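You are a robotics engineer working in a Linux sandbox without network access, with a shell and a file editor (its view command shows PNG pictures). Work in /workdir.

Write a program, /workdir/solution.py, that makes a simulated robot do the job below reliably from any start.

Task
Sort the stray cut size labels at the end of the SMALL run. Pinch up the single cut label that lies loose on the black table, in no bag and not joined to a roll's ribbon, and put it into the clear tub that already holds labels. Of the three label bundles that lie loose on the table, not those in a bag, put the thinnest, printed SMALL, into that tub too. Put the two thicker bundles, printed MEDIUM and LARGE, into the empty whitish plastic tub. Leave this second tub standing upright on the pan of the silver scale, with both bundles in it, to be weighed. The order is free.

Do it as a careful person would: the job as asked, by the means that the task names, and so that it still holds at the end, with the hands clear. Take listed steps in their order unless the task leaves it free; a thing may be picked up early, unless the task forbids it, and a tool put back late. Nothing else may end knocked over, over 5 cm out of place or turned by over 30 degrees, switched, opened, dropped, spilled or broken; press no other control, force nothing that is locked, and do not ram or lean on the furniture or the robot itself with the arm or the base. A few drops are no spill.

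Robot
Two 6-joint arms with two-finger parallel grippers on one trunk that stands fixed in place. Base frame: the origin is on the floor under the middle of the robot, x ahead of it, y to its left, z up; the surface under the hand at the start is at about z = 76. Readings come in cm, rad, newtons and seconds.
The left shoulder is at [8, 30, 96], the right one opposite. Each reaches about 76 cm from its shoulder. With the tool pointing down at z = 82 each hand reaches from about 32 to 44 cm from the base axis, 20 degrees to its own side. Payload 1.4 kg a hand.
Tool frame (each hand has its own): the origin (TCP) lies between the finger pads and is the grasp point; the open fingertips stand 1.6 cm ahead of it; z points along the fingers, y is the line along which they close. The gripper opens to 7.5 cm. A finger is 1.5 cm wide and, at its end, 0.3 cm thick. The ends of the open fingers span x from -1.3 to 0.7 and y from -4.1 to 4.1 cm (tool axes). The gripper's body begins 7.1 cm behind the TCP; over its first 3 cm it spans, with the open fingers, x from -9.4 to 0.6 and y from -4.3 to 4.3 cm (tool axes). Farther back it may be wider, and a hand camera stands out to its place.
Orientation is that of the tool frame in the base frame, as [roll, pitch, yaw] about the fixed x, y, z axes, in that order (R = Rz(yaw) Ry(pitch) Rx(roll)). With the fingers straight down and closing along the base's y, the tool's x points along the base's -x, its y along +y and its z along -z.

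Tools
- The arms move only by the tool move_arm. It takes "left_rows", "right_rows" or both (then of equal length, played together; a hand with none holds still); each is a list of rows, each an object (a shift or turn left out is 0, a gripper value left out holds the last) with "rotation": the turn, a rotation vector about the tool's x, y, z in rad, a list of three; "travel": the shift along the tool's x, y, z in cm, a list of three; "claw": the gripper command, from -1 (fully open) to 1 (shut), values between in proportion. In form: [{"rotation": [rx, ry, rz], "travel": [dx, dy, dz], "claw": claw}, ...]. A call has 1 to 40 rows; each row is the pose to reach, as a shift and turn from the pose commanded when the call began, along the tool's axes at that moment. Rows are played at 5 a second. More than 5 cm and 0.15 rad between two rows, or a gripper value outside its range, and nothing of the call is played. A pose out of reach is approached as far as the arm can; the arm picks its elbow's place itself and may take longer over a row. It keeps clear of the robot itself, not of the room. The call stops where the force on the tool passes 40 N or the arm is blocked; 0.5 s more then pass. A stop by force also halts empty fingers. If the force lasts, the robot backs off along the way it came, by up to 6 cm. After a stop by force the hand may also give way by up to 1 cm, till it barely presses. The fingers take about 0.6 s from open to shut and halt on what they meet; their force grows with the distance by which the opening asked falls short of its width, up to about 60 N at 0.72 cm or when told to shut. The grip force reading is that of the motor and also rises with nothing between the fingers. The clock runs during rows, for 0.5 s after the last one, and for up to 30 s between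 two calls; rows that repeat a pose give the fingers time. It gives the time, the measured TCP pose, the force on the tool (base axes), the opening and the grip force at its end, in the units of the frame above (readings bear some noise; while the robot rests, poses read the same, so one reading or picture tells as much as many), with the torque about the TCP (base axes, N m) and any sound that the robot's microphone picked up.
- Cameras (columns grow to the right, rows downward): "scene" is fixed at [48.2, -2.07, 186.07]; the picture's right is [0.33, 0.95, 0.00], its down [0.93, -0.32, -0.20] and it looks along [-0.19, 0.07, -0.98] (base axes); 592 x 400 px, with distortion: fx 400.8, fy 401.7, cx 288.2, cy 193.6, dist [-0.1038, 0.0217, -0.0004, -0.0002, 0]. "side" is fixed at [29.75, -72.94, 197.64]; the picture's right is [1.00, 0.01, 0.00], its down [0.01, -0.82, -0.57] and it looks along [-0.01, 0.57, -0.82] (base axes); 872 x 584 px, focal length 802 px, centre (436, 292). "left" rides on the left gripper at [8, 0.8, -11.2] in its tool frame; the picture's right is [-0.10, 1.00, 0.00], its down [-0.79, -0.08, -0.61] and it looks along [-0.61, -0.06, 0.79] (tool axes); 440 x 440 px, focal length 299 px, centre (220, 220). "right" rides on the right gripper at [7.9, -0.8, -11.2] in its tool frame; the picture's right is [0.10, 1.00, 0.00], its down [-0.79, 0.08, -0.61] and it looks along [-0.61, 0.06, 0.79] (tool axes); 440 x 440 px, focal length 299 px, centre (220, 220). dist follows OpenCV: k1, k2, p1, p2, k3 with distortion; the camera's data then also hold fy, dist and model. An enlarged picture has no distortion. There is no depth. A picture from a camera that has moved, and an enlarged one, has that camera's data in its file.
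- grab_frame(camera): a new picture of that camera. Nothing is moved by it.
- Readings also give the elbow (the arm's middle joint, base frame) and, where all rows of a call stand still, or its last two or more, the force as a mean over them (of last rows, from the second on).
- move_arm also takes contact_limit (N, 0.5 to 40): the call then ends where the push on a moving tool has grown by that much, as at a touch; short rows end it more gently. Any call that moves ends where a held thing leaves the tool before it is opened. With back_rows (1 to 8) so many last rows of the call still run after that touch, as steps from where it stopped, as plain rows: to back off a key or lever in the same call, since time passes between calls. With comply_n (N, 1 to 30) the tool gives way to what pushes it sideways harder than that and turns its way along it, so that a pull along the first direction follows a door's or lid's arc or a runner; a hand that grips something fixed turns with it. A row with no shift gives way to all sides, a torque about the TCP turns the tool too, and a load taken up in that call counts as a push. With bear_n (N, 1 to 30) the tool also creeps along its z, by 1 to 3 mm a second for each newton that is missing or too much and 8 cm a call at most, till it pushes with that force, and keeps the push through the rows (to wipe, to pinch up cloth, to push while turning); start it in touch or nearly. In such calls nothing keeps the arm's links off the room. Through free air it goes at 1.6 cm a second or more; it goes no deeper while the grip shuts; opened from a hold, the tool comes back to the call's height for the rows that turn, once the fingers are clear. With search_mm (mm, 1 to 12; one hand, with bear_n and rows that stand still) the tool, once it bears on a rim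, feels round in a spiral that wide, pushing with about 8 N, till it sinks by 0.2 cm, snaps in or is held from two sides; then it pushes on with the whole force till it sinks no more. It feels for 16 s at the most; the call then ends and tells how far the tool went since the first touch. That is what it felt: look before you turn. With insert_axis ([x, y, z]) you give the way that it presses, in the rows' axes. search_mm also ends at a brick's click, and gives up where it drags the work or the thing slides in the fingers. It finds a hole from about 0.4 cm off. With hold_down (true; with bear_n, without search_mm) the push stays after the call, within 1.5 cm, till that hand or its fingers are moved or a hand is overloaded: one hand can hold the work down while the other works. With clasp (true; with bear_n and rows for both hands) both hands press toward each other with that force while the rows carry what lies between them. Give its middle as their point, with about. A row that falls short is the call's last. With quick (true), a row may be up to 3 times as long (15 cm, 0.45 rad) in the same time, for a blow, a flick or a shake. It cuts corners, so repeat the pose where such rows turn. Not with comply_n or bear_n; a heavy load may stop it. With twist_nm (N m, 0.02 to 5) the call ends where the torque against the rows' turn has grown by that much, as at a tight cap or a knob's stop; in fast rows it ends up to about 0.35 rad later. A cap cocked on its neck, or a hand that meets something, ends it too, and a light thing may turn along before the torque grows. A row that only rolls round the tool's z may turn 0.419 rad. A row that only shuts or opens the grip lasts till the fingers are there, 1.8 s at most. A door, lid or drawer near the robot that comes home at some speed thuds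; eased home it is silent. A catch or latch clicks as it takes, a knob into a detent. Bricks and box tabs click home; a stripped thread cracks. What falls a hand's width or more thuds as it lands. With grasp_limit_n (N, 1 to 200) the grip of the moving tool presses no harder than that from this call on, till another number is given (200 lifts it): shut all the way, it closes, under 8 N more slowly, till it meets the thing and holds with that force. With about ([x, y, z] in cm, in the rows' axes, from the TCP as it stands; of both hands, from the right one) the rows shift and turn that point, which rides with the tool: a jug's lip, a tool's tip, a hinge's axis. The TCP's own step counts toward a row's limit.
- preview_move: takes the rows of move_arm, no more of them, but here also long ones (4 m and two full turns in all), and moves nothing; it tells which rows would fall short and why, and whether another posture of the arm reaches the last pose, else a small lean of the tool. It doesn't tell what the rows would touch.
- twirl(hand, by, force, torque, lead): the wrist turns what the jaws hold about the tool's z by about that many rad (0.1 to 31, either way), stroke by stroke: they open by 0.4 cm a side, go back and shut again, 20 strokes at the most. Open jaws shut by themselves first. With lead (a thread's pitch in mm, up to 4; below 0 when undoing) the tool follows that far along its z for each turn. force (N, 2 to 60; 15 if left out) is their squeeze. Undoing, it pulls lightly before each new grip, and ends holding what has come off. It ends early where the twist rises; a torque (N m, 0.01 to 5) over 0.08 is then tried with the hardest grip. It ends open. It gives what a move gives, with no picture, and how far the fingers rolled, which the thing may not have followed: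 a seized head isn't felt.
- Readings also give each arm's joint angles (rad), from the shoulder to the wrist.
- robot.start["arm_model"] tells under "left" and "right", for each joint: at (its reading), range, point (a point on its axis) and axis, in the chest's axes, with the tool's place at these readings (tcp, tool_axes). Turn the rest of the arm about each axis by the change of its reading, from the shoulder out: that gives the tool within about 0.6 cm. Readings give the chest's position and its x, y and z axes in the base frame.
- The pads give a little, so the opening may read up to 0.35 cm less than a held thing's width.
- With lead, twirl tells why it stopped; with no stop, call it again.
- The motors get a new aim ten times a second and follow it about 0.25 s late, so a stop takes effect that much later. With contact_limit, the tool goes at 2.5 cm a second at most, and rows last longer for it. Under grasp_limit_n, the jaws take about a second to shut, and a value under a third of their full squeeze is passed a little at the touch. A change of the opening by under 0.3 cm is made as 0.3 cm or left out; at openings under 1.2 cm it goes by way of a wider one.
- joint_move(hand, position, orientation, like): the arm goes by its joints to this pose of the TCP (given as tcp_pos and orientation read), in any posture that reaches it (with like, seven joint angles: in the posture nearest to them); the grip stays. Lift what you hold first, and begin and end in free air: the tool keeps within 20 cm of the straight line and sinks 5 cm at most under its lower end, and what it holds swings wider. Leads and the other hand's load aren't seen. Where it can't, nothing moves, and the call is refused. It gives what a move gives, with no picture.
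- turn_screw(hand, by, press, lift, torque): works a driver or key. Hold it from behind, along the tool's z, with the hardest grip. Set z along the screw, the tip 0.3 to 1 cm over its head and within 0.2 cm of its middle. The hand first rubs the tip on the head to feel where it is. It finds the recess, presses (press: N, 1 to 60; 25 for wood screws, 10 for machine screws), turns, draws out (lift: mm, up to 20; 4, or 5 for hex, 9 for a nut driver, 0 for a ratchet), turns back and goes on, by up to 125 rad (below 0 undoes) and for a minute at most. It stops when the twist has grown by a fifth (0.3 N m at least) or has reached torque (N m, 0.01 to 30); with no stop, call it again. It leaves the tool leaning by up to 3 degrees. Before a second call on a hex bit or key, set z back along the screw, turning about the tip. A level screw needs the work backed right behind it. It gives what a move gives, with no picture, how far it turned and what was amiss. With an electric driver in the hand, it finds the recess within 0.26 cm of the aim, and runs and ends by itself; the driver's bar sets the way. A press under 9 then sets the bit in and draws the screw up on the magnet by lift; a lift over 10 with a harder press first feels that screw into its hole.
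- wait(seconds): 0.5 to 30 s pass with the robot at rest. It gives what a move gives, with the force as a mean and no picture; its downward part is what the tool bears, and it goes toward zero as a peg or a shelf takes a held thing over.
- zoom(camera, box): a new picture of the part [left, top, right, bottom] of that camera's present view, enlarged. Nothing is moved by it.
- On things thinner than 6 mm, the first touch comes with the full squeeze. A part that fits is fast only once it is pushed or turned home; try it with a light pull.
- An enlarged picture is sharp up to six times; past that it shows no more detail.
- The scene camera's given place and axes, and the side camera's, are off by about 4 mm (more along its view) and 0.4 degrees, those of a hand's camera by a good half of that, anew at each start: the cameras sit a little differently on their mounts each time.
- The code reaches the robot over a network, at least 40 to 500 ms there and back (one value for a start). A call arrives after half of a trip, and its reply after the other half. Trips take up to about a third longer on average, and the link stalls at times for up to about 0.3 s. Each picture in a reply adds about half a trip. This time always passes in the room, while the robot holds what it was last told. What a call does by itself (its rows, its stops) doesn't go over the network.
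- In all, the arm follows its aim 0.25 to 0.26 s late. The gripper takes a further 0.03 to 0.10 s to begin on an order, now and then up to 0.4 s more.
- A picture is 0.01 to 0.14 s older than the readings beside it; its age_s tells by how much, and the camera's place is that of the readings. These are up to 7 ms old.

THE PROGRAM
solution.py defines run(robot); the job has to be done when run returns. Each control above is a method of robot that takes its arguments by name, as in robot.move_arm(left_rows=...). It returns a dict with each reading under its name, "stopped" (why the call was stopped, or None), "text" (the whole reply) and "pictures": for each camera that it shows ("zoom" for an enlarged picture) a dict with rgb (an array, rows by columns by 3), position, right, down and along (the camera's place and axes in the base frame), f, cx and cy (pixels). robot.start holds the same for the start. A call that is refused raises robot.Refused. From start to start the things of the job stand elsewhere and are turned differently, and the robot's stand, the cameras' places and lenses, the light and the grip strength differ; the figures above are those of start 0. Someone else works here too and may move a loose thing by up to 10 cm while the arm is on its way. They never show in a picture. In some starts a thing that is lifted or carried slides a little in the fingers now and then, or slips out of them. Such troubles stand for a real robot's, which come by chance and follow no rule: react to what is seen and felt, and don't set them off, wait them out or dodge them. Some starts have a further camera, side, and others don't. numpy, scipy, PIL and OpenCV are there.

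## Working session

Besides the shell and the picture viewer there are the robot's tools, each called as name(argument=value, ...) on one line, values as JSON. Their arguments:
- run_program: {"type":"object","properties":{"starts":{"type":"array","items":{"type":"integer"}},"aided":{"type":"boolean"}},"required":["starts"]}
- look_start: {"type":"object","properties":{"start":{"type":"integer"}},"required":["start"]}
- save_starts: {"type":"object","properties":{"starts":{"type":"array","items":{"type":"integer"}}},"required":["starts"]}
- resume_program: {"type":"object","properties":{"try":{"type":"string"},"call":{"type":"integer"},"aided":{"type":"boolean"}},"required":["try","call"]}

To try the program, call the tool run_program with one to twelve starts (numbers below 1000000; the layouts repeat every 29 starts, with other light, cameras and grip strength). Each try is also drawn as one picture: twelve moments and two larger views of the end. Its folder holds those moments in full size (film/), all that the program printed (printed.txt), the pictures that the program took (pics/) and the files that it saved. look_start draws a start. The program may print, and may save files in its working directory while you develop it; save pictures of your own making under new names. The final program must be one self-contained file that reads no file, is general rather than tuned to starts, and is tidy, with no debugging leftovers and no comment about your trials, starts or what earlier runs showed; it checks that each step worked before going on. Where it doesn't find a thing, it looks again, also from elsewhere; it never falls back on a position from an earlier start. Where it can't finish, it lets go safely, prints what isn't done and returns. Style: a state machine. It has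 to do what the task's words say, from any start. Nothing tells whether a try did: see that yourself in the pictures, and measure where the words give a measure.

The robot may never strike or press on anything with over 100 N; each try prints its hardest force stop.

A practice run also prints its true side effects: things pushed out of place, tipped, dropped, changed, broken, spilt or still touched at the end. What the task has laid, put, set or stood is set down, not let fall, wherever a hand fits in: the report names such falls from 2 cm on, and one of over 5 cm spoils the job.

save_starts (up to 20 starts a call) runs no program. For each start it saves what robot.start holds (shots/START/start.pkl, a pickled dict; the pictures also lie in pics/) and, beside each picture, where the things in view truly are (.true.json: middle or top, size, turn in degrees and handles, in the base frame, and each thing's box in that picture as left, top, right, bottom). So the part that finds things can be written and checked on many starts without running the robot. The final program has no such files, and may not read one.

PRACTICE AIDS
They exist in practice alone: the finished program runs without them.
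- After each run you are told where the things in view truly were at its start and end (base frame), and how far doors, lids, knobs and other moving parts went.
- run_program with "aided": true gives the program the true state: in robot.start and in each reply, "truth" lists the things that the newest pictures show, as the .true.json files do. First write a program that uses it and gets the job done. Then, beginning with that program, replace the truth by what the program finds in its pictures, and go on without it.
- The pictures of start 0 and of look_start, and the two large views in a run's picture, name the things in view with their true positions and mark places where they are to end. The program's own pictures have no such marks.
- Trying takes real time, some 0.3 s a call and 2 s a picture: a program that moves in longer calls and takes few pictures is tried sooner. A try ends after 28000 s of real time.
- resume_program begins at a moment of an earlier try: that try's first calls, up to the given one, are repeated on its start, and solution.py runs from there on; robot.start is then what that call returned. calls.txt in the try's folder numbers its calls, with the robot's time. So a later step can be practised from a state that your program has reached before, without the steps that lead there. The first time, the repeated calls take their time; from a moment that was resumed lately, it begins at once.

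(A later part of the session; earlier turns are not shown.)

```bash
cd /workdir; mkdir -p dev v; cat > dev/summ.py <<'E'
import pickle,json,sys,os
import numpy as np
for s in sorted(int(x) for x in os.listdir('shots')):
    d=pickle.load(open(f'shots/{s}/start.pkl','rb'))
    th={}
    for c in d['pictures']:
        for t in json.load(open(f'shots/{s}/pics/000_{c}.true.json'))['things']:
            th.setdefault(t['name'],t)
    def g(k):
        for n,t in th.items():
            if k in n:
                c=t.get('centre',t.get('top'))
                y=t.get('yaw')
                if y is None:
                    oc=np.array(t['own_corners']); e1=oc[1]-oc[0]; e2=oc[2]-oc[1]
                    e=e1 if np.linalg.norm(e1)>np.linalg.norm(e2) else e2
                    y=np.degrees(np.arctan2(e[1],e[0]))
                return '%5.1f %5.1f %4.1f y%4.0f'%(*c,y)
        return '   --------------------'
    print('%3d'%s,'side' if 'side' in d['pictures'] else '    ','|'.join(g(k) for k in ['single','label tub','SMALL','MEDIUM','LARGE','spare','scale','label roll','end label']))
E
python3 dev/summ.py
```

```text
  0 side  27.5 -25.0 76.0 y -39| 47.3 -24.2 81.9 y -90| 28.1   8.4 76.8 y  79| 26.4  24.4 77.2 y  43| 36.2  30.1 77.6 y-140| 40.1  14.6 81.9 y  90| 59.0  21.8 77.8 y   0| 38.1 -30.7 78.7 y -97| 30.0 -29.7 76.0 y 173
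  1 side  32.5 -25.0 76.0 y -39| 52.3 -24.2 81.9 y -90| 31.2   7.1 76.8 y 136| 31.9  15.5 77.2 y  23| 39.9  29.5 77.6 y  87| 47.0  17.0 81.9 y -90| 64.0  21.8 77.8 y   0| 43.1 -30.7 78.7 y -97| 35.0 -29.7 76.0 y 173
  2 side  32.5 -25.0 76.0 y -39| 52.3 -24.2 81.9 y -90| 34.0   6.0 76.8 y -90| 35.1  14.6 77.2 y 180| 36.6  33.5 77.6 y 145| 47.0  17.0 81.9 y -90| 64.0  21.8 77.8 y   0| 43.1 -30.7 78.7 y -97| 35.0 -29.7 76.0 y 173
  3 side  27.5 -20.0 76.0 y -39| 47.3 -19.2 81.9 y -90| 27.4  13.6 76.8 y  92| 27.4  20.3 77.2 y 175| 32.5  35.7 77.6 y  41| 40.7  23.6 81.9 y -93| 59.0  26.8 77.8 y   0| 38.1 -25.7 78.7 y -97|   --------------------
  4 side  32.5 -25.0 76.0 y -39| 52.3 -24.2 81.9 y -90| 33.7   7.5 76.8 y-102| 40.7  15.1 77.2 y -44| 33.1  18.7 77.6 y  28| 45.9  27.6 81.9 y-179| 64.0  21.8 77.8 y   0| 43.1 -30.7 78.7 y -97| 35.0 -29.7 76.0 y 173
  5 side  32.5 -20.0 76.0 y -39| 52.3 -19.2 81.9 y -90| 34.0  11.0 76.8 y -90| 31.3  21.1 77.2 y  72| 35.2  28.8 77.6 y  17| 46.9  25.7 81.9 y  92| 64.0  26.8 77.8 y   0| 43.1 -25.7 78.7 y -97|   --------------------
  6 side  32.5 -30.0 76.0 y -39| 52.3 -29.2 81.9 y -90| 31.7   2.2 76.8 y -73| 31.8  11.3 77.2 y   5| 35.1  18.2 77.6 y-111| 47.0  12.0 81.9 y -90| 64.0  16.8 77.8 y   0| 43.1 -35.7 78.7 y -97| 35.0 -34.7 76.0 y 173
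  7 side  27.5 -25.0 76.0 y -39| 47.3 -24.2 81.9 y -90| 28.7   9.0 76.8 y 122| 28.6  16.2 77.2 y-118| 27.7  27.0 77.6 y 172| 42.0  17.0 81.9 y -90| 59.0  21.8 77.8 y   0| 38.1 -30.7 78.7 y -97| 30.0 -29.7 76.0 y 173
  8 side  32.5 -25.0 76.0 y -39| 52.3 -24.2 81.9 y -90| 34.1   9.6 76.8 y -71| 33.2  21.3 77.2 y -23| 34.5  34.0 77.6 y -45| 45.8  17.9 81.9 y  87| 64.0  21.8 77.8 y   0| 43.1 -30.7 78.7 y -97| 35.0 -29.7 76.0 y 173
  9 side  27.5 -25.0 76.0 y -39| 47.3 -24.2 81.9 y -90| 29.5   7.0 76.8 y   8| 29.7  18.0 77.2 y-171| 28.2  31.2 77.6 y 176| 41.0  15.6 81.9 y -85| 59.0  21.8 77.8 y   0| 38.1 -30.7 78.7 y -97| 30.0 -29.7 76.0 y 173
 10 side  27.5 -20.0 76.0 y -39| 47.3 -19.2 81.9 y -90| 29.5  13.4 76.8 y  90| 30.0  30.2 77.2 y  37| 31.5  38.7 77.6 y 141| 42.0  22.0 81.9 y -90| 59.0  26.8 77.8 y   0| 38.1 -25.7 78.7 y -97|   --------------------
 11 side  32.5 -20.0 76.0 y -39| 52.3 -19.2 81.9 y -90| 32.7  11.1 76.8 y-139| 31.6  19.0 77.2 y-177| 36.1  27.1 77.6 y   2| 47.0  22.0 81.9 y -90| 64.0  26.8 77.8 y   0| 43.1 -25.7 78.7 y -97|   --------------------
 12 side  32.5 -25.0 76.0 y -39| 52.3 -24.2 81.9 y -90| 31.8   6.1 76.8 y -80| 35.1  13.6 77.2 y -58| 35.8  31.5 77.6 y 147| 47.0  17.0 81.9 y -90| 64.0  21.8 77.8 y   0| 43.1 -30.7 78.7 y -97| 35.0 -29.7 76.0 y 173
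 13 side  27.5 -20.0 76.0 y -39| 47.3 -19.2 81.9 y -90| 29.0  11.0 76.8 y -90| 26.2  16.9 77.2 y-101| 30.3  33.8 77.6 y  70| 42.0  22.0 81.9 y -90| 59.0  26.8 77.8 y   0| 38.1 -25.7 78.7 y -97|   --------------------
 14 side  27.5 -20.0 76.0 y -39| 47.3 -19.2 81.9 y -90| 26.5  14.7 76.8 y 140| 29.8  21.8 77.2 y  87| 29.5  30.4 77.6 y 150| 42.0  22.0 81.9 y -90| 59.0  26.8 77.8 y   0| 38.1 -25.7 78.7 y -97|   --------------------
 15 side  32.5 -20.0 76.0 y -39| 52.3 -19.2 81.9 y -90| 31.2  12.2 76.8 y 118| 35.3  24.0 77.2 y 155| 38.1  38.4 77.6 y  84| 47.0  22.0 81.9 y -90| 64.0  26.8 77.8 y   0| 43.1 -25.7 78.7 y -97|   --------------------
 16 side  32.5 -30.0 76.0 y -39| 52.3 -29.2 81.9 y -90| 34.0   1.0 76.8 y -90| 35.2   8.6 77.2 y -65| 35.5  22.0 77.6 y 160| 47.0  12.0 81.9 y -90| 64.0  16.8 77.8 y   0| 43.1 -35.7 78.7 y -97| 35.0 -34.7 76.0 y 173
 17 side  27.5 -25.0 76.0 y -39| 47.3 -24.2 81.9 y -90| 27.8   6.6 76.8 y -93| 27.0  15.5 77.2 y-111| 28.8  24.5 77.6 y 158| 41.1  15.6 81.9 y -91| 59.0  21.8 77.8 y   0| 38.1 -30.7 78.7 y -97| 30.0 -29.7 76.0 y 173
 18 side  32.5 -20.0 76.0 y -39| 52.3 -19.2 81.9 y -90| 34.0  11.0 76.8 y -90| 35.8  17.9 77.2 y   1| 34.0  31.7 77.6 y-100| 46.1  31.3 81.9 y -95| 64.0  26.8 77.8 y   0| 43.1 -25.7 78.7 y -97|   --------------------
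 19 side  32.5 -25.0 76.0 y -39| 52.3 -24.2 81.9 y -90| 32.5   9.2 76.8 y 154| 34.2  17.1 77.2 y -91| 46.4  28.8 77.6 y-130| 47.0  17.0 81.9 y -90| 64.0  21.8 77.8 y   0| 43.1 -30.7 78.7 y -97| 35.0 -29.7 76.0 y 173
 20 side  32.5 -25.0 76.0 y -39| 52.3 -24.2 81.9 y -90| 33.8   6.9 76.8 y 161| 34.0  14.0 77.2 y -90| 31.6  26.3 77.6 y 149| 46.2  27.8 81.9 y-174| 64.0  21.8 77.8 y   0| 43.1 -30.7 78.7 y -97| 35.0 -29.7 76.0 y 173
 21 side  32.5 -20.0 76.0 y -39| 52.3 -19.2 81.9 y -90| 32.9  12.7 76.8 y 124| 32.4  28.4 77.2 y  16| 39.6  34.2 77.6 y-118| 47.0  22.0 81.9 y -90| 64.0  26.8 77.8 y   0| 43.1 -25.7 78.7 y -97|   --------------------
 22 side  32.5 -25.0 76.0 y -39| 52.3 -24.2 81.9 y -90| 34.2  13.6 76.8 y-117| 33.5  23.6 77.2 y  63| 39.1  31.2 77.6 y  83| 47.0  17.0 81.9 y -90| 64.0  21.8 77.8 y   0| 43.1 -30.7 78.7 y -97| 35.0 -29.7 76.0 y 173
 23 side  32.5 -20.0 76.0 y -39| 52.3 -19.2 81.9 y -90| 33.7  12.1 76.8 y-133| 33.5  20.2 77.2 y 161| 31.9  32.9 77.6 y  50| 47.0  22.0 81.9 y -90| 64.0  26.8 77.8 y   0| 43.1 -25.7 78.7 y -97|   --------------------
 24 side  32.5 -20.0 76.0 y -39| 52.3 -19.2 81.9 y -90| 33.2  11.7 76.8 y -19| 32.6  19.5 77.2 y 138| 37.6  36.2 77.6 y  47| 47.0  22.0 81.9 y -90| 64.0  26.8 77.8 y   0| 43.1 -25.7 78.7 y -97|   --------------------
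 25 side  27.5 -20.0 76.0 y -39| 47.3 -19.2 81.9 y -90| 27.5  12.1 76.8 y  30| 29.2  21.8 77.2 y -98| 34.5  38.6 77.6 y -25| 42.0  22.0 81.9 y -90| 59.0  26.8 77.8 y   0| 38.1 -25.7 78.7 y -97|   --------------------
 26 side  27.5 -25.0 76.0 y -39| 47.3 -24.2 81.9 y -90| 28.7   8.0 76.8 y-115| 28.8  16.0 77.2 y  65| 27.3  27.5 77.6 y 134| 42.0  17.0 81.9 y -90| 59.0  21.8 77.8 y   0| 38.1 -30.7 78.7 y -97| 30.0 -29.7 76.0 y 173
 27 side  27.5 -20.0 76.0 y -39| 47.3 -19.2 81.9 y -90| 26.1  12.7 76.8 y-165| 29.9  19.1 77.2 y -94| 26.3  27.7 77.6 y -78| 42.0  22.0 81.9 y -90| 59.0  26.8 77.8 y   0| 38.1 -25.7 78.7 y -97|   --------------------
 28 side  32.5 -25.0 76.0 y -39| 52.3 -24.2 81.9 y -90| 31.7   8.1 76.8 y -77| 34.3  18.7 77.2 y-114| 34.3  29.5 77.6 y -82| 47.0  17.0 81.9 y -90| 64.0  21.8 77.8 y   0| 43.1 -30.7 78.7 y -97| 35.0 -29.7 76.0 y 173
 29 side  27.5 -25.0 76.0 y -39| 47.3 -24.2 81.9 y -90| 28.1   8.4 76.8 y  79| 26.4  24.4 77.2 y  43| 36.2  30.1 77.6 y-140| 40.1  14.6 81.9 y  90| 59.0  21.8 77.8 y   0| 38.1 -30.7 78.7 y -97| 30.0 -29.7 76.0 y 173
 30 side  32.5 -25.0 76.0 y -39| 52.3 -24.2 81.9 y -90| 31.2   7.1 76.8 y 136| 31.9  15.5 77.2 y  23| 39.9  29.5 77.6 y  87| 47.0  17.0 81.9 y -90| 64.0  21.8 77.8 y   0| 43.1 -30.7 78.7 y -97| 35.0 -29.7 76.0 y 173
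 31 side  32.5 -25.0 76.0 y -39| 52.3 -24.2 81.9 y -90| 34.0   6.0 76.8 y -90| 35.1  14.6 77.2 y 180| 36.6  33.5 77.6 y 145| 47.0  17.0 81.9 y -90| 64.0  21.8 77.8 y   0| 43.1 -30.7 78.7 y -97| 35.0 -29.7 76.0 y 173
 32 side  27.5 -20.0 76.0 y -39| 47.3 -19.2 81.9 y -90| 27.4  13.6 76.8 y  92| 27.4  20.3 77.2 y 175| 32.5  35.7 77.6 y  41| 40.7  23.6 81.9 y -93| 59.0  26.8 77.8 y   0| 38.1 -25.7 78.7 y -97|   --------------------
 33 side  32.5 -25.0 76.0 y -39| 52.3 -24.2 81.9 y -90| 33.7   7.5 76.8 y-102| 40.7  15.1 77.2 y -44| 33.1  18.7 77.6 y  28| 45.9  27.6 81.9 y-179| 64.0  21.8 77.8 y   0| 43.1 -30.7 78.7 y -97| 35.0 -29.7 76.0 y 173
 34 side  32.5 -20.0 76.0 y -39| 52.3 -19.2 81.9 y -90| 34.0  11.0 76.8 y -90| 31.3  21.1 77.2 y  72| 35.2  28.8 77.6 y  17| 46.9  25.7 81.9 y  92| 64.0  26.8 77.8 y   0| 43.1 -25.7 78.7 y -97|   --------------------
 35 side  32.5 -30.0 76.0 y -39| 52.3 -29.2 81.9 y -90| 31.7   2.2 76.8 y -73| 31.8  11.3 77.2 y   5| 35.1  18.2 77.6 y-111| 47.0  12.0 81.9 y -90| 64.0  16.8 77.8 y   0| 43.1 -35.7 78.7 y -97| 35.0 -34.7 76.0 y 173
 36 side  27.5 -25.0 76.0 y -39| 47.3 -24.2 81.9 y -90| 28.7   9.0 76.8 y 122| 28.6  16.2 77.2 y-118| 27.7  27.0 77.6 y 172| 42.0  17.0 81.9 y -90| 59.0  21.8 77.8 y   0| 38.1 -30.7 78.7 y -97| 30.0 -29.7 76.0 y 173
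 37 side  32.5 -25.0 76.0 y -39| 52.3 -24.2 81.9 y -90| 34.1   9.6 76.8 y -71| 33.2  21.3 77.2 y -23| 34.5  34.0 77.6 y -45| 45.8  17.9 81.9 y  87| 64.0  21.8 77.8 y   0| 43.1 -30.7 78.7 y -97| 35.0 -29.7 76.0 y 173
 38 side  27.5 -25.0 76.0 y -39| 47.3 -24.2 81.9 y -90| 29.5   7.0 76.8 y   8| 29.7  18.0 77.2 y-171| 28.2  31.2 77.6 y 176| 41.0  15.6 81.9 y -85| 59.0  21.8 77.8 y   0| 38.1 -30.7 78.7 y -97| 30.0 -29.7 76.0 y 173
 39 side  27.5 -20.0 76.0 y -39| 47.3 -19.2 81.9 y -90| 29.5  13.4 76.8 y  90| 30.0  30.2 77.2 y  37| 31.5  38.7 77.6 y 141| 42.0  22.0 81.9 y -90| 59.0  26.8 77.8 y   0| 38.1 -25.7 78.7 y -97|   --------------------
```

```bash
cd /workdir; cat > dev/mont.py <<'E'
import sys,cv2,numpy as np
def mont(ims,cols,out,labels=None):
    h=max(i.shape[0] for i in ims); w=max(i.shape[1] for i in ims)
    rows=(len(ims)+cols-1)//cols
    M=np.zeros((rows*h,cols*w,3),np.uint8)
    for k,i in enumerate(ims):
        i=i.copy()
        if i.ndim==2: i=cv2.cvtColor(i,cv2.COLOR_GRAY2BGR)
        if labels: cv2.putText(i,str(labels[k]),(4,16),0,0.55,(0,255,255),2)
        M[k//cols*h:k//cols*h+i.shape[0],k%cols*w:k%cols*w+i.shape[1]]=i
    cv2.imwrite(out,M)
if __name__=='__main__':
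    cam=sys.argv[1]; cols=int(sys.argv[2]); ss=[int(x) for x in sys.argv[3:]]
    mont([cv2.imread(f'shots/{s}/pics/000_{cam}.png') for s in ss],cols,'v/m.png',ss)
E
python3 dev/mont.py scene 3 0 1 2 3 4 5 6 7 8; python3 - <<'E'
import pickle,os,numpy as np
for s in range(40):
    d=pickle.load(open(f'shots/{s}/start.pkl','rb'))
    p=d['pictures']['scene'];q=d['pictures']['side']
    print(s,p['position'],p['right'],p['f'],p['rgb'].shape,q['position'],q['f'],d['left_tcp_pos'],d['right_tcp_pos'],d['pictures']['left']['f'],d['chest position'])
E
```

```text
0 [ 48.2   -2.07 186.07] [0.326  0.9454 0.    ] 400.8 (400, 592, 3) [ 29.75 -72.94 197.64] 802.3 [39.8, 29.91, 88.6] [30.7, -30.05, 88.47] 299.1 [0.01, -0.01, 96.0]
1 [ 21.9   -1.92 184.31] [ 0.0626 -0.998   0.    ] 395.2 (400, 592, 3) [108.04 -16.16 150.26] 749.0 [39.69, 30.38, 88.52] [39.77, -30.19, 88.43] 299.1 [-0.01, -0.03, 96.0]
2 [ 19.44   1.03 185.93] [-0.2362 -0.9717  0.    ] 432.4 (400, 592, 3) [117.01   5.79 143.78] 659.2 [39.89, 29.75, 88.51] [39.68, -29.95, 88.42] 299.1 [-0.01, -0.0, 95.99]
3 [ 21.89 -12.74 185.59] [ 0.8483 -0.5295  0.    ] 327.5 (400, 592, 3) [ -0.68  84.34 187.39] 779.4 [39.89, 30.07, 89.72] [39.79, -30.05, 88.51] 299.1 [0.01, -0.0, 96.0]
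4 [ 60.96   4.08 184.99] [-0.3874  0.9219  0.    ] 414.5 (400, 592, 3) [114.9   23.91 140.73] 628.5 [30.62, 30.05, 88.48] [39.77, -30.28, 88.46] 299.1 [-0.01, 0.01, 96.0]
5 [ 59.4  -25.93 178.33] [0.851  0.5252 0.    ] 393.0 (400, 592, 3) [ 75.56  41.5  166.99] 548.1 [30.43, 30.2, 88.7] [39.54, -29.73, 88.4] 299.1 [-0.0, 0.01, 96.01]
6 [ 41.82  10.72 183.85] [-0.8784  0.4779  0.    ] 379.1 (400, 592, 3) [118.58  37.53 180.88] 802.3 [39.84, 29.71, 88.5] [39.67, -29.93, 88.4] 299.1 [-0.0, 0.0, 96.0]
7 [ 11.77 -10.79 182.58] [ 0.4638 -0.8859  0.    ] 330.1 (400, 592, 3) [ 99.5  -17.95 154.93] 729.3 [39.74, 30.08, 88.53] [30.61, -30.15, 88.46] 299.1 [-0.01, -0.0, 95.99]
8 [ 28.43 -26.31 183.41] [ 0.9614 -0.2753  0.    ] 441.0 (400, 592, 3) [ 69.67 -85.47 182.39] 802.3 [39.87, 30.06, 88.66] [39.7, -30.05, 88.54] 299.1 [0.0, -0.0, 96.01]
9 [  8.48  -7.38 183.29] [ 0.3468 -0.9379  0.    ] 346.1 (400, 592, 3) [ 75.71 -53.56 155.46] 635.9 [39.68, 30.08, 88.54] [30.58, -30.04, 88.45] 299.1 [-0.02, -0.01, 96.02]
10 [ 39.48 -28.22 183.04] [0.9558 0.2941 0.    ] 402.1 (400, 592, 3) [ -4.11 119.55 213.6 ] 802.3 [39.86, 30.03, 88.7] [39.89, -29.97, 88.56] 299.1 [-0.01, 0.01, 96.0]
11 [ 39.45 -20.46 182.39] [0.9885 0.1512 0.    ] 430.9 (400, 592, 3) [107.78  56.12 183.5 ] 782.7 [30.83, 30.05, 88.66] [39.86, -29.97, 88.54] 299.1 [0.01, 0.01, 96.0]
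12 [ 27.81 -13.51 185.31] [ 0.8668 -0.4986  0.    ] 337.4 (400, 592, 3) [120.82 -70.44 158.07] 802.3 [39.9, 30.27, 88.52] [39.69, -30.14, 88.44] 299.1 [0.01, -0.01, 96.0]
13 [ 20.2   -8.15 184.52] [ 0.7152 -0.699   0.    ] 314.9 (400, 592, 3) [ 72.97 -84.9  175.08] 802.3 [39.36, 30.19, 88.7] [39.73, -30.19, 88.46] 299.1 [0.0, 0.02, 95.99]
14 [ 27.54   4.5  186.  ] [ 0.     -0.9997  0.0224] 381.9 (400, 592, 3) [103.63 -31.56 194.69] 802.3 [39.75, 30.08, 88.55] [39.93, -29.78, 88.43] 299.1 [0.0, 0.0, 96.0]
15 [ 50.29  13.47 222.68] [-0.7166  0.6975  0.    ] 463.1 (400, 592, 3) [ 83.26 -35.28 166.05] 640.3 [30.87, 30.06, 88.51] [39.65, -29.96, 88.43] 299.1 [-0.01, -0.0, 96.0]
16 [ 31.62  -8.38 184.9 ] [ 0.5928 -0.8054  0.    ] 431.2 (400, 592, 3) [ 88.33  18.01 167.16] 687.3 [39.76, 30.01, 88.48] [39.35, -30.32, 88.43] 299.1 [-0.01, -0.0, 95.99]
17 [ 57.21  16.56 180.8 ] [-0.5873  0.8094  0.    ] 364.5 (400, 592, 3) [ 29.98 -56.78 164.97] 676.3 [39.64, 30.14, 88.48] [30.84, -30.03, 88.41] 299.1 [-0.01, -0.0, 96.0]
18 [ 20.53 -34.73 214.93] [ 0.9306 -0.3661  0.    ] 477.6 (400, 592, 3) [ 93.23 -20.67 165.69] 704.4 [30.51, 30.0, 88.8] [39.75, -30.05, 88.55] 299.1 [-0.01, -0.0, 95.97]
19 [ -2.27  -8.98 213.84] [ 0.2017 -0.9794  0.    ] 501.1 (400, 592, 3) [ 91.2   38.54 158.73] 574.1 [39.76, 29.99, 88.43] [39.64, -30.24, 88.39] 299.1 [-0.01, -0.0, 95.99]
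20 [ 34.62 -19.53 185.19] [0.9991 0.0415 0.    ] 382.7 (400, 592, 3) [106.08   5.29 157.84] 678.3 [30.66, 29.78, 88.58] [39.8, -29.97, 88.49] 299.1 [-0.0, -0.0, 95.99]
21 [ 49.27  -3.85 186.44] [0.4981 0.8671 0.    ] 398.8 (400, 592, 3) [114.85   9.97 196.81] 802.3 [30.59, 30.0, 88.47] [39.79, -29.69, 88.43] 299.1 [-0.01, 0.0, 96.0]
22 [ 18.52   8.41 184.79] [-0.2924 -0.9563  0.    ] 393.1 (400, 592, 3) [129.49   9.54 183.81] 802.3 [39.86, 30.07, 88.49] [39.65, -30.3, 88.43] 299.1 [0.0, -0.01, 95.99]
23 [ 14.14 -16.75 180.14] [ 0.7003 -0.7138  0.    ] 317.7 (400, 592, 3) [ 75.62 -64.38 141.75] 769.4 [30.69, 30.28, 88.51] [39.76, -30.14, 88.42] 299.1 [0.02, 0.01, 96.01]
24 [ 42.45  36.21 218.74] [-0.9738  0.2274  0.    ] 501.1 (400, 592, 3) [102.45  20.78 160.17] 614.1 [30.67, 29.94, 88.49] [39.82, -29.75, 88.44] 299.1 [-0.01, -0.0, 96.01]
25 [ 76.04  24.06 215.88] [-0.4161  0.9093  0.    ] 495.7 (400, 592, 3) [ -21.89 -116.38  194.94] 802.3 [39.73, 29.87, 88.57] [39.78, -30.27, 88.48] 299.1 [0.01, 0.0, 96.0]
26 [ 58.8   17.56 180.94] [-0.5548  0.832   0.    ] 366.7 (400, 592, 3) [100.51 -17.07 153.92] 725.3 [39.81, 30.1, 88.58] [30.72, -30.03, 88.47] 299.1 [-0.01, -0.0, 96.0]
27 [ 53.43  12.47 182.68] [-0.498   0.8672  0.    ] 351.2 (400, 592, 3) [120.22 -33.84 231.11] 802.3 [39.71, 30.2, 88.38] [39.73, -30.1, 88.43] 299.1 [0.0, -0.01, 95.99]
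28 [ 32.74 -14.42 185.1 ] [ 0.9914 -0.1305  0.    ] 379.4 (400, 592, 3) [ 62.86 -71.8  195.62] 802.3 [39.86, 30.04, 88.61] [39.92, -30.06, 88.47] 299.1 [-0.01, 0.01, 96.0]
29 [ 42.94  -0.26 186.81] [-0.1661  0.9861  0.    ] 390.6 (400, 592, 3) [  27.26 -107.35  221.09] 802.3 [39.84, 29.93, 88.55] [30.72, -30.05, 88.47] 299.1 [0.01, -0.01, 96.0]
30 [ 24.37 -11.8  183.98] [ 0.6386 -0.7695  0.    ] 320.0 (400, 592, 3) [100.42  -1.79 161.14] 665.5 [39.68, 30.27, 88.49] [39.75, -30.19, 88.4] 299.1 [0.0, 0.01, 96.02]
31 [ 25.49   4.38 187.1 ] [-0.5128 -0.8585  0.    ] 401.0 (400, 592, 3) [ 65.86 -81.02 187.12] 802.3 [39.82, 30.27, 88.51] [39.69, -30.34, 88.45] 299.1 [-0.01, 0.01, 96.01]
32 [ 27.44  -2.95 187.53] [ 0.8376 -0.5462  0.    ] 329.1 (400, 592, 3) [ 99.93 -90.89 216.1 ] 802.3 [39.8, 29.97, 89.53] [39.81, -30.27, 88.45] 299.1 [0.01, 0.01, 95.99]
33 [ 45.73   4.47 187.37] [-0.8833  0.4688  0.    ] 333.5 (400, 592, 3) [115.1    3.56 145.86] 658.0 [30.68, 30.26, 88.49] [39.79, -30.27, 88.46] 299.1 [-0.0, 0.0, 96.0]
34 [ 49.72 -28.28 179.33] [0.9788 0.2048 0.    ] 429.5 (400, 592, 3) [ 83.38  36.52 164.91] 547.6 [30.36, 29.82, 88.64] [39.58, -29.98, 88.42] 299.1 [-0.01, 0.0, 96.01]
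35 [ 59.36  17.65 180.05] [-0.6926  0.7213  0.    ] 432.3 (400, 592, 3) [109.21  53.05 180.35] 802.3 [39.82, 29.82, 88.48] [39.67, -29.97, 88.41] 299.1 [-0.0, -0.01, 96.01]
36 [ 21.73   0.67 185.2 ] [-0.5181 -0.8553  0.    ] 333.1 (400, 592, 3) [ 81.55 -60.2  142.55] 716.9 [39.73, 29.89, 88.52] [30.67, -30.0, 88.43] 299.1 [0.01, -0.02, 96.0]
37 [ 39.63  -9.65 188.13] [0.9926 0.1213 0.    ] 360.1 (400, 592, 3) [ 57.94 -69.69 199.21] 802.3 [39.83, 30.3, 88.55] [39.65, -30.27, 88.43] 299.1 [0.01, -0.0, 95.99]
38 [ 26.83  -7.93 186.82] [ 0.9679 -0.2514  0.    ] 378.6 (400, 592, 3) [  20.43 -106.02  221.84] 802.3 [39.65, 30.15, 88.53] [30.57, -30.07, 88.43] 299.1 [-0.02, 0.01, 96.01]
39 [  6.84 -18.07 181.87] [ 0.6726 -0.74    0.    ] 325.8 (400, 592, 3) [ 84.64 -72.92 183.78] 802.3 [40.1, 29.91, 88.7] [39.82, -30.14, 88.43] 299.1 [0.01, 0.01, 95.99]
```

View /workdir/v/m.png

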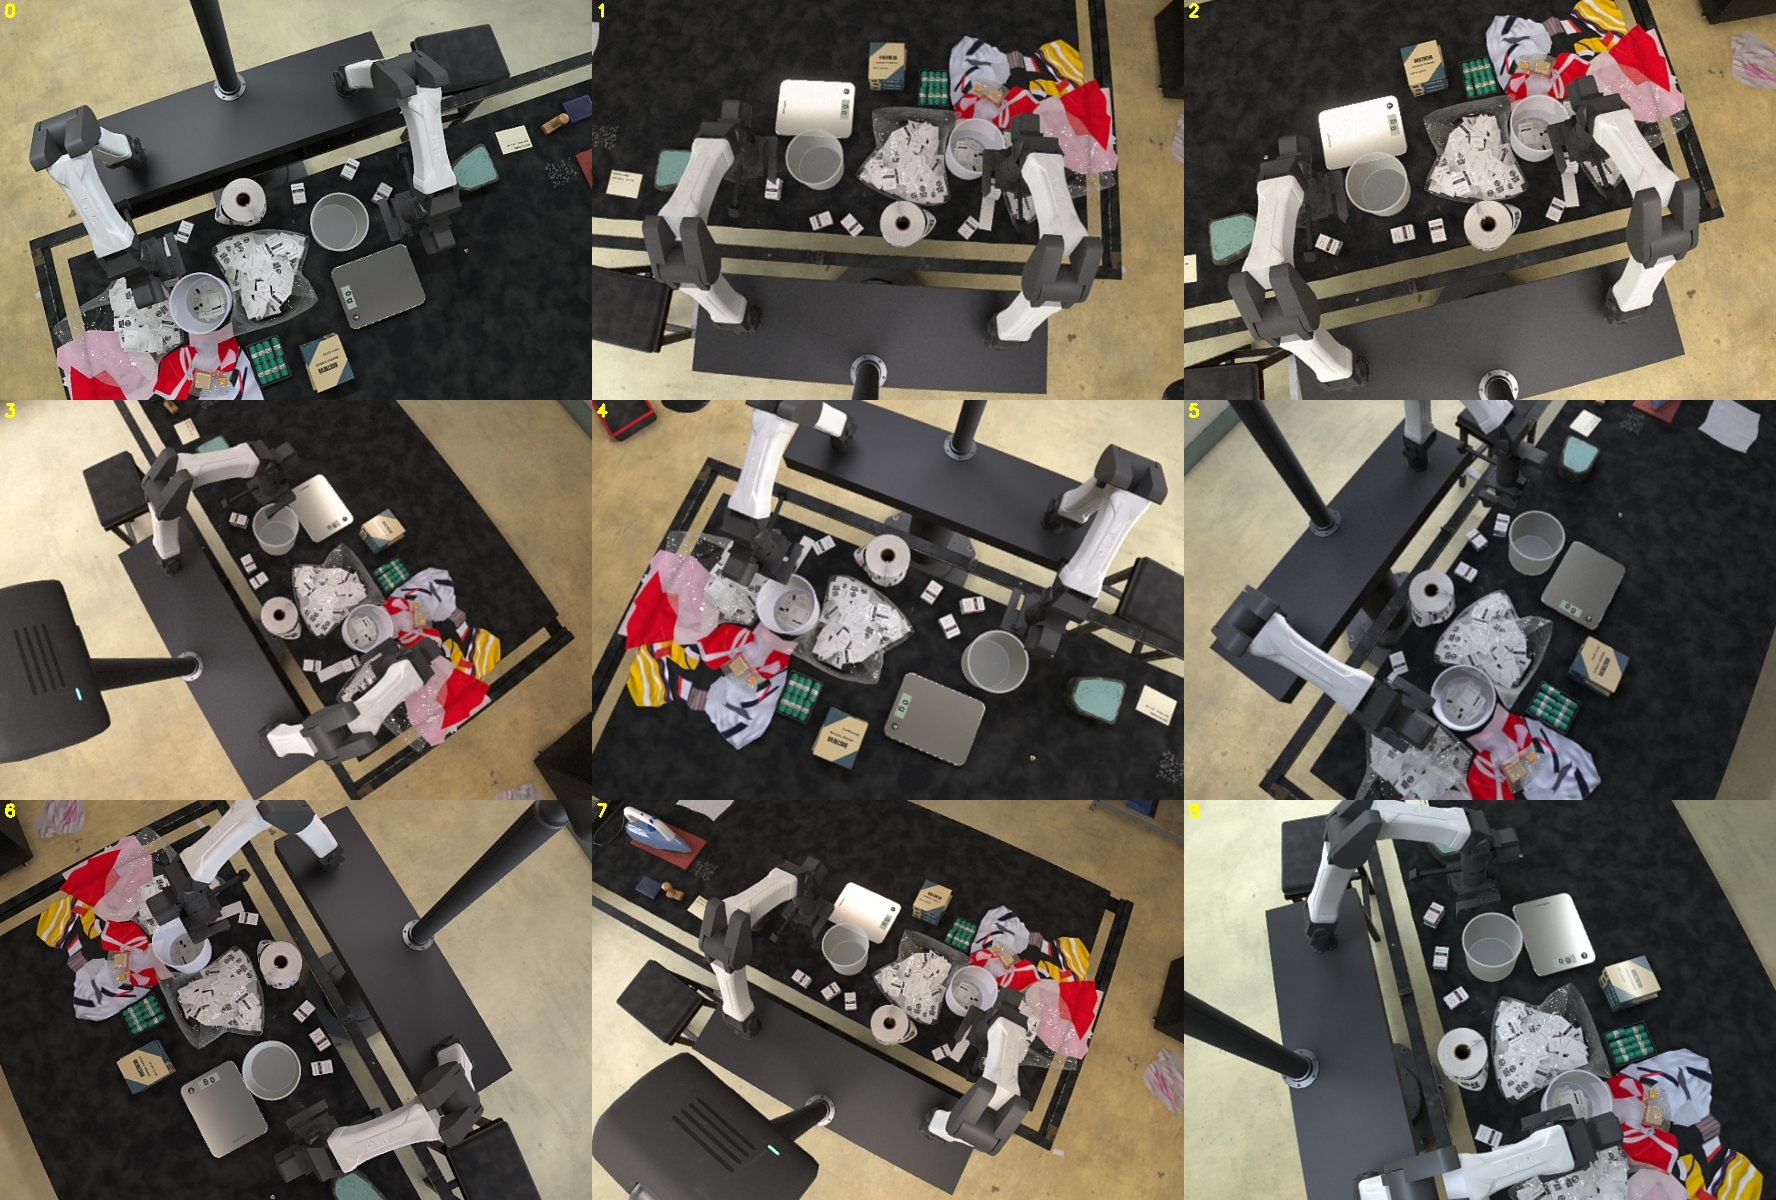

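```bash
cd /workdir; python3 dev/mont.py left 4 0 1 2 3 4 5 6 7; cp v/m.png v/m1.png; python3 dev/mont.py right 4 0 1 2 3 4 5 6 7;  cp v/m.png v/m2.png; python3 dev/mont.py side 2 1 5 9 23; python3 -c "
import pickle
print(pickle.load(open('shots/1/start.pkl','rb'))['text'])"
```

```text
clock: 0.0
left_tcp_pos: [39.69, 30.38, 88.52]
left_orientation: [3.135, 0.0, -3.14]
left_ft_force: [0.5, 0.4, -0.2]
left_torque: [-0.01, -0.03, -0.03]
left_opening: 7.49
left_grip_force: 0.2
left_joint angles: [-0.007, 0.466, 0.0, 1.628, 1.047, 1.578, -0.005]
left_elbow: [19.89, 30.1, 119.61]
right_tcp_pos: [39.77, -30.19, 88.43]
right_orientation: [-3.142, 0.002, -3.141]
right_ft_force: [0.2, 0.0, 0.0]
right_torque: [0.0, 0.02, -0.04]
right_opening: 7.49
right_grip_force: 0.0
right_joint angles: [-0.005, 0.468, 0.0, 1.628, 1.044, 1.571, -0.005]
right_elbow: [19.92, -30.11, 119.61]
chest position: [-0.01, -0.03, 96.0]
chest axes: [[1.0, 0.0, 0.0], [0.0, 1.0, 0.0], [0.0, 0.0, 1.0]]
```

View /workdir/v/m1.png

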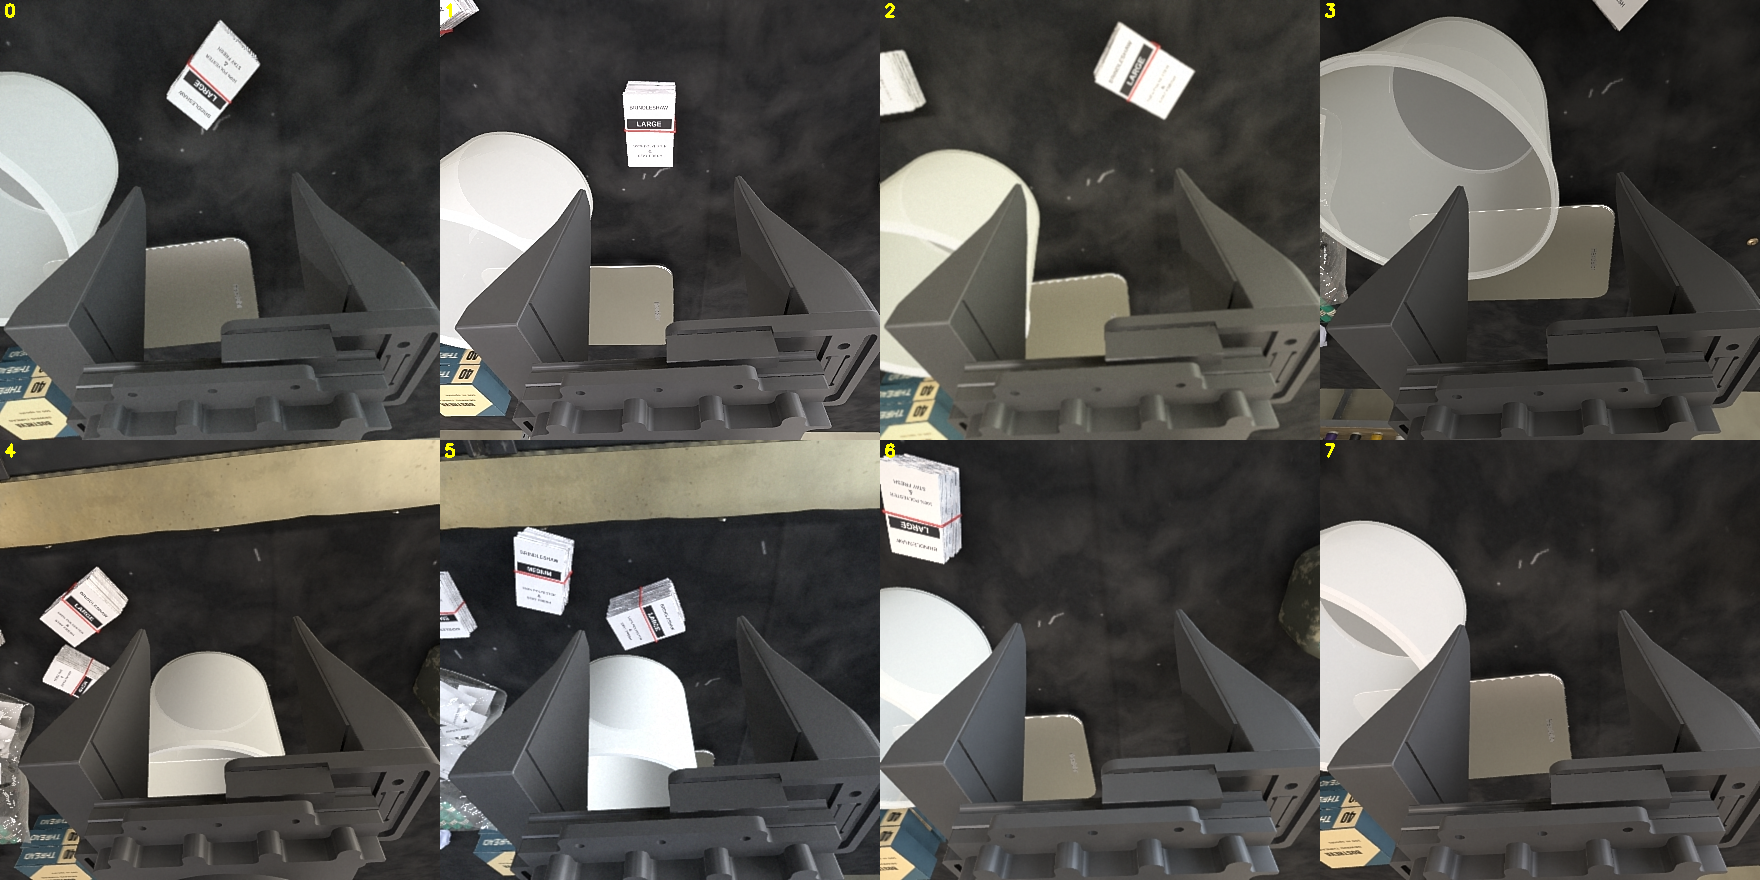

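View /workdir/v/m2.png

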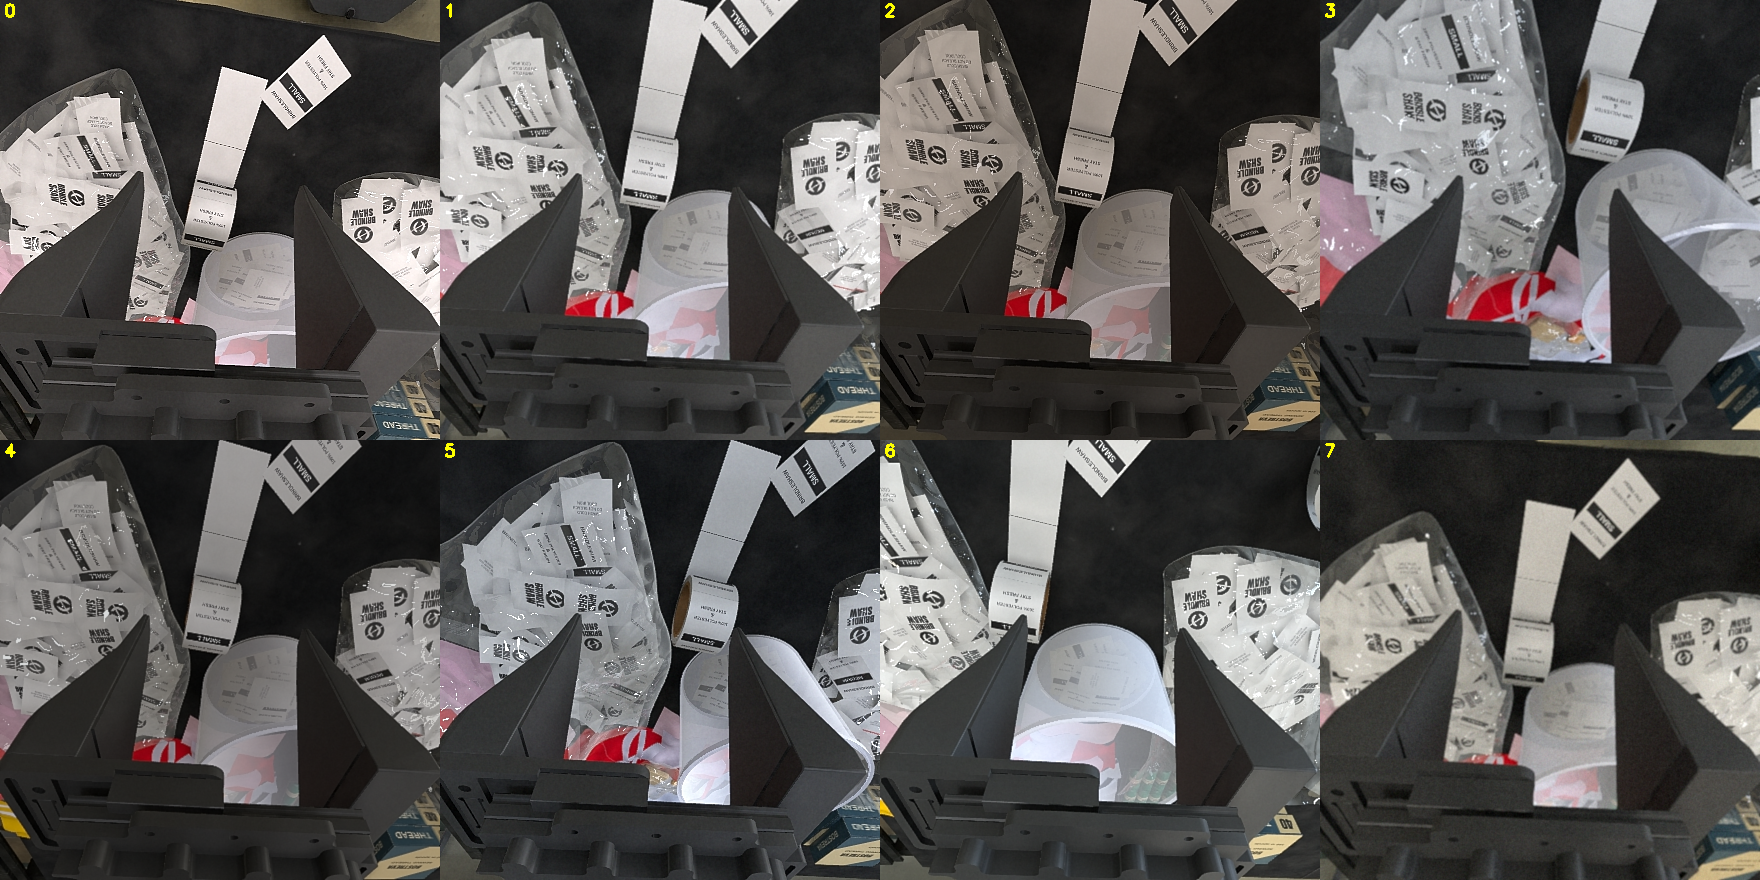

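View /workdir/v/m.png

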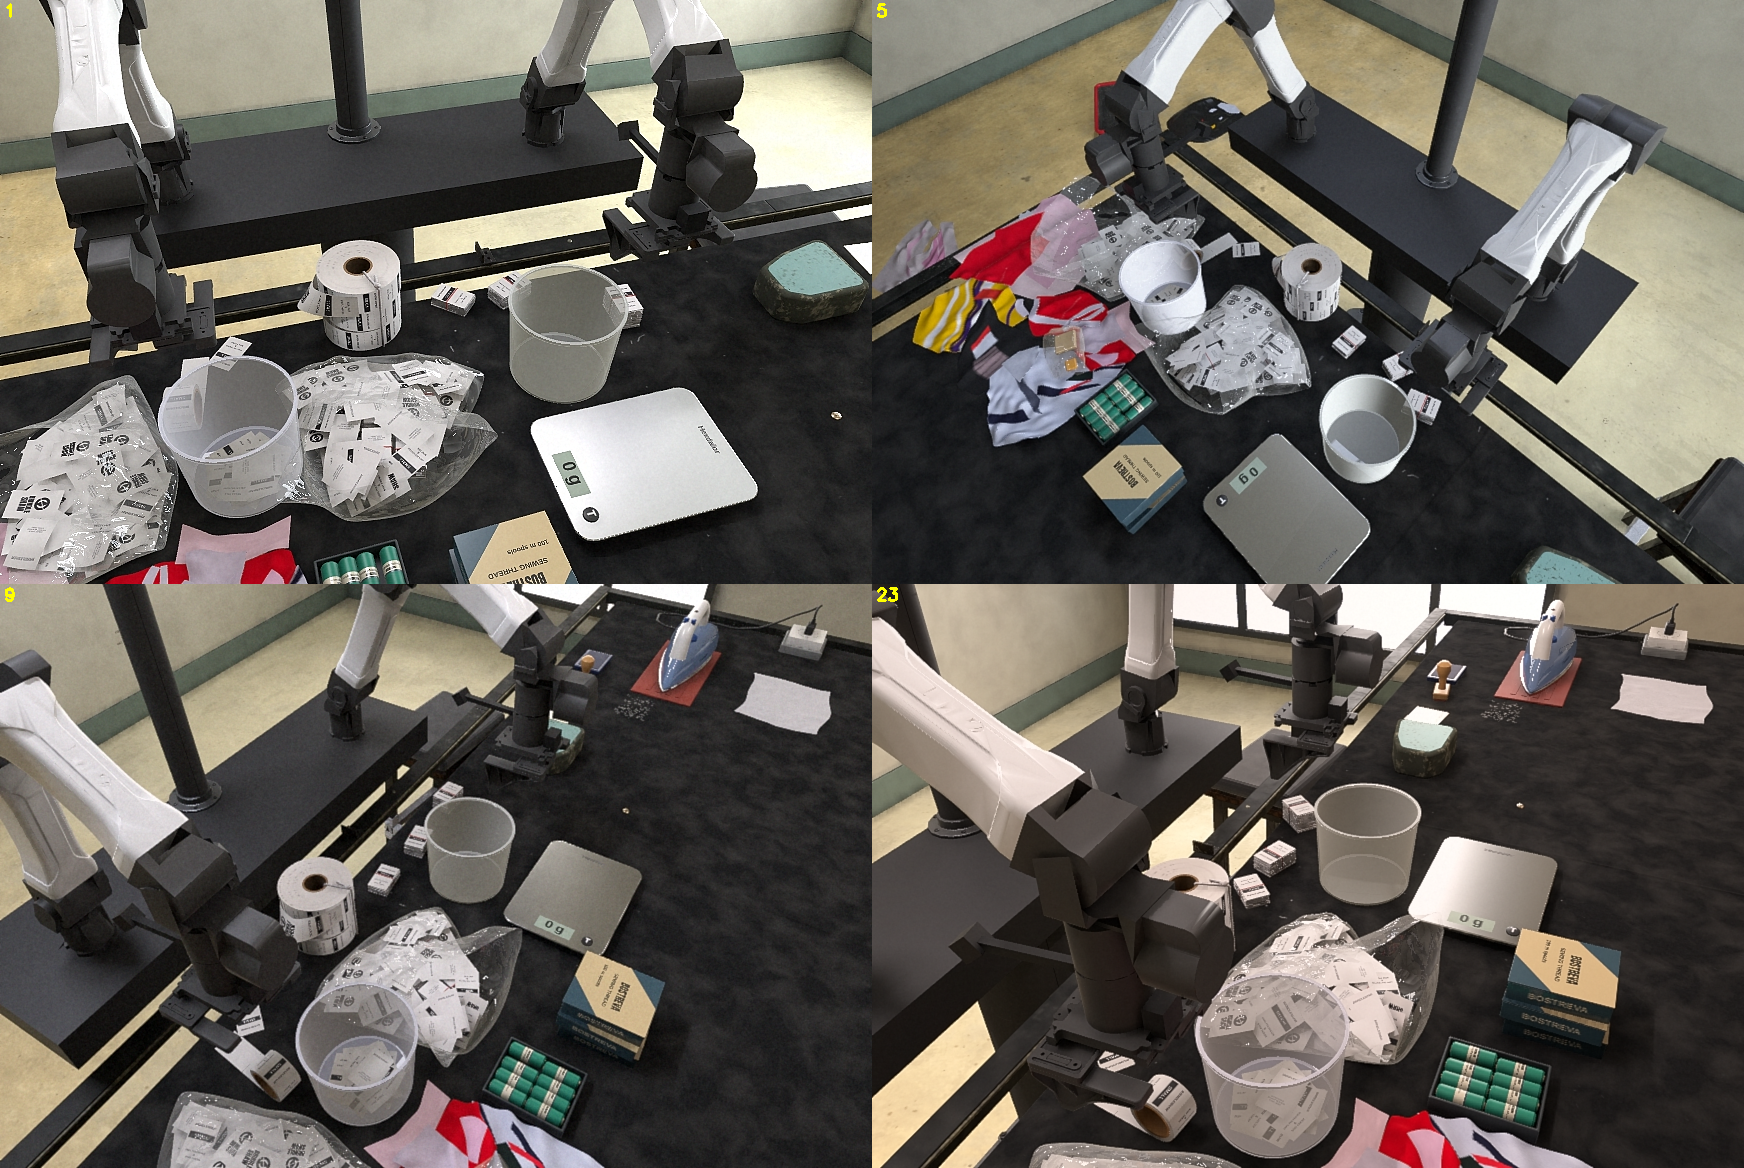

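```bash
cd /workdir; cat > solution.py <<'E'
import numpy as np, os, time, pickle
from scipy.spatial.transform import Rotation as Rot
def pose(r,h): return np.array(r[h+'_tcp_pos']), Rot.from_euler('xyz',r[h+'_orientation']).as_matrix()
def rows_to(r,h,p,R,claw=None,n=None):
    p0,R0=pose(r,h); t=R0.T@(np.array(p)-p0); w=Rot.from_matrix(R0.T@R).as_rotvec()
    n=n or int(max(np.linalg.norm(t)/3,np.linalg.norm(w)/0.12,1))+1
    out=[]
    for i in range(1,n+1):
        d={'travel':(t*i/n).tolist(),'rotation':(w*i/n).tolist()}
        if claw is not None: d['claw']=claw
        out.append(d)
    return out
D=np.diag([-1.,1,-1])
def down(yaw,pitch=0): return Rot.from_euler('z',yaw,degrees=True).as_matrix()@Rot.from_euler('y',-pitch,degrees=True).as_matrix()@D
def proj(c,P):
    v=np.array(P)-c['position']; return np.array([c['cx']+c['f']*(v@c['right'])/(v@c['along']),c['cy']+c['f']*(v@c['down'])/(v@c['along'])])
def run(robot):
    print(os.getcwd(),os.listdir('.'),os.path.exists('/workdir/dev'))
    r=robot.start
    print([k for k in r]); print(dir(robot))
    t=time.time()
    r=robot.move_arm(left_rows=rows_to(r,'left',[40,30,100],down(0),n=8),right_rows=rows_to(r,'right',[40,-30,100],down(0),n=8))
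    print(time.time()-t,r['text']); print([k for k in r],list(r['pictures']))
    side=robot.start['pictures']['side']
    for yaw,claw in [(0,-1),(0,1),(90,0),(-90,-1)]:
        t=time.time()
        r=robot.move_arm(left_rows=rows_to(r,'left',[42,20,100],down(yaw),claw,n=30),right_rows=rows_to(r,'right',[42,-20,100],down(yaw),claw,n=30))
        print(time.time()-t,r['text'])
        for h in ('left','right'):
            p,R=pose(r,h); c=proj(side,p+R@[-2,0,-9])
            t=time.time()
            z=robot.zoom(camera='side',box=[int(c[0]-130),int(max(0,c[1]-130)),int(c[0]+130),int(c[1]+130)])
            print(time.time()-t,z['text'],{k:(v if k!='rgb' else v.shape) for k,v in z['pictures']['zoom'].items()},list(z))
    t=time.time();g=robot.grab_frame(camera='left');print(time.time()-t,g['text'],list(g))
    print(robot.preview_move(left_rows=rows_to(r,'left',[66,20,90],down(0),n=3)))
    print(robot.wait(seconds=0.5))
E
```

```text
(no output)
```

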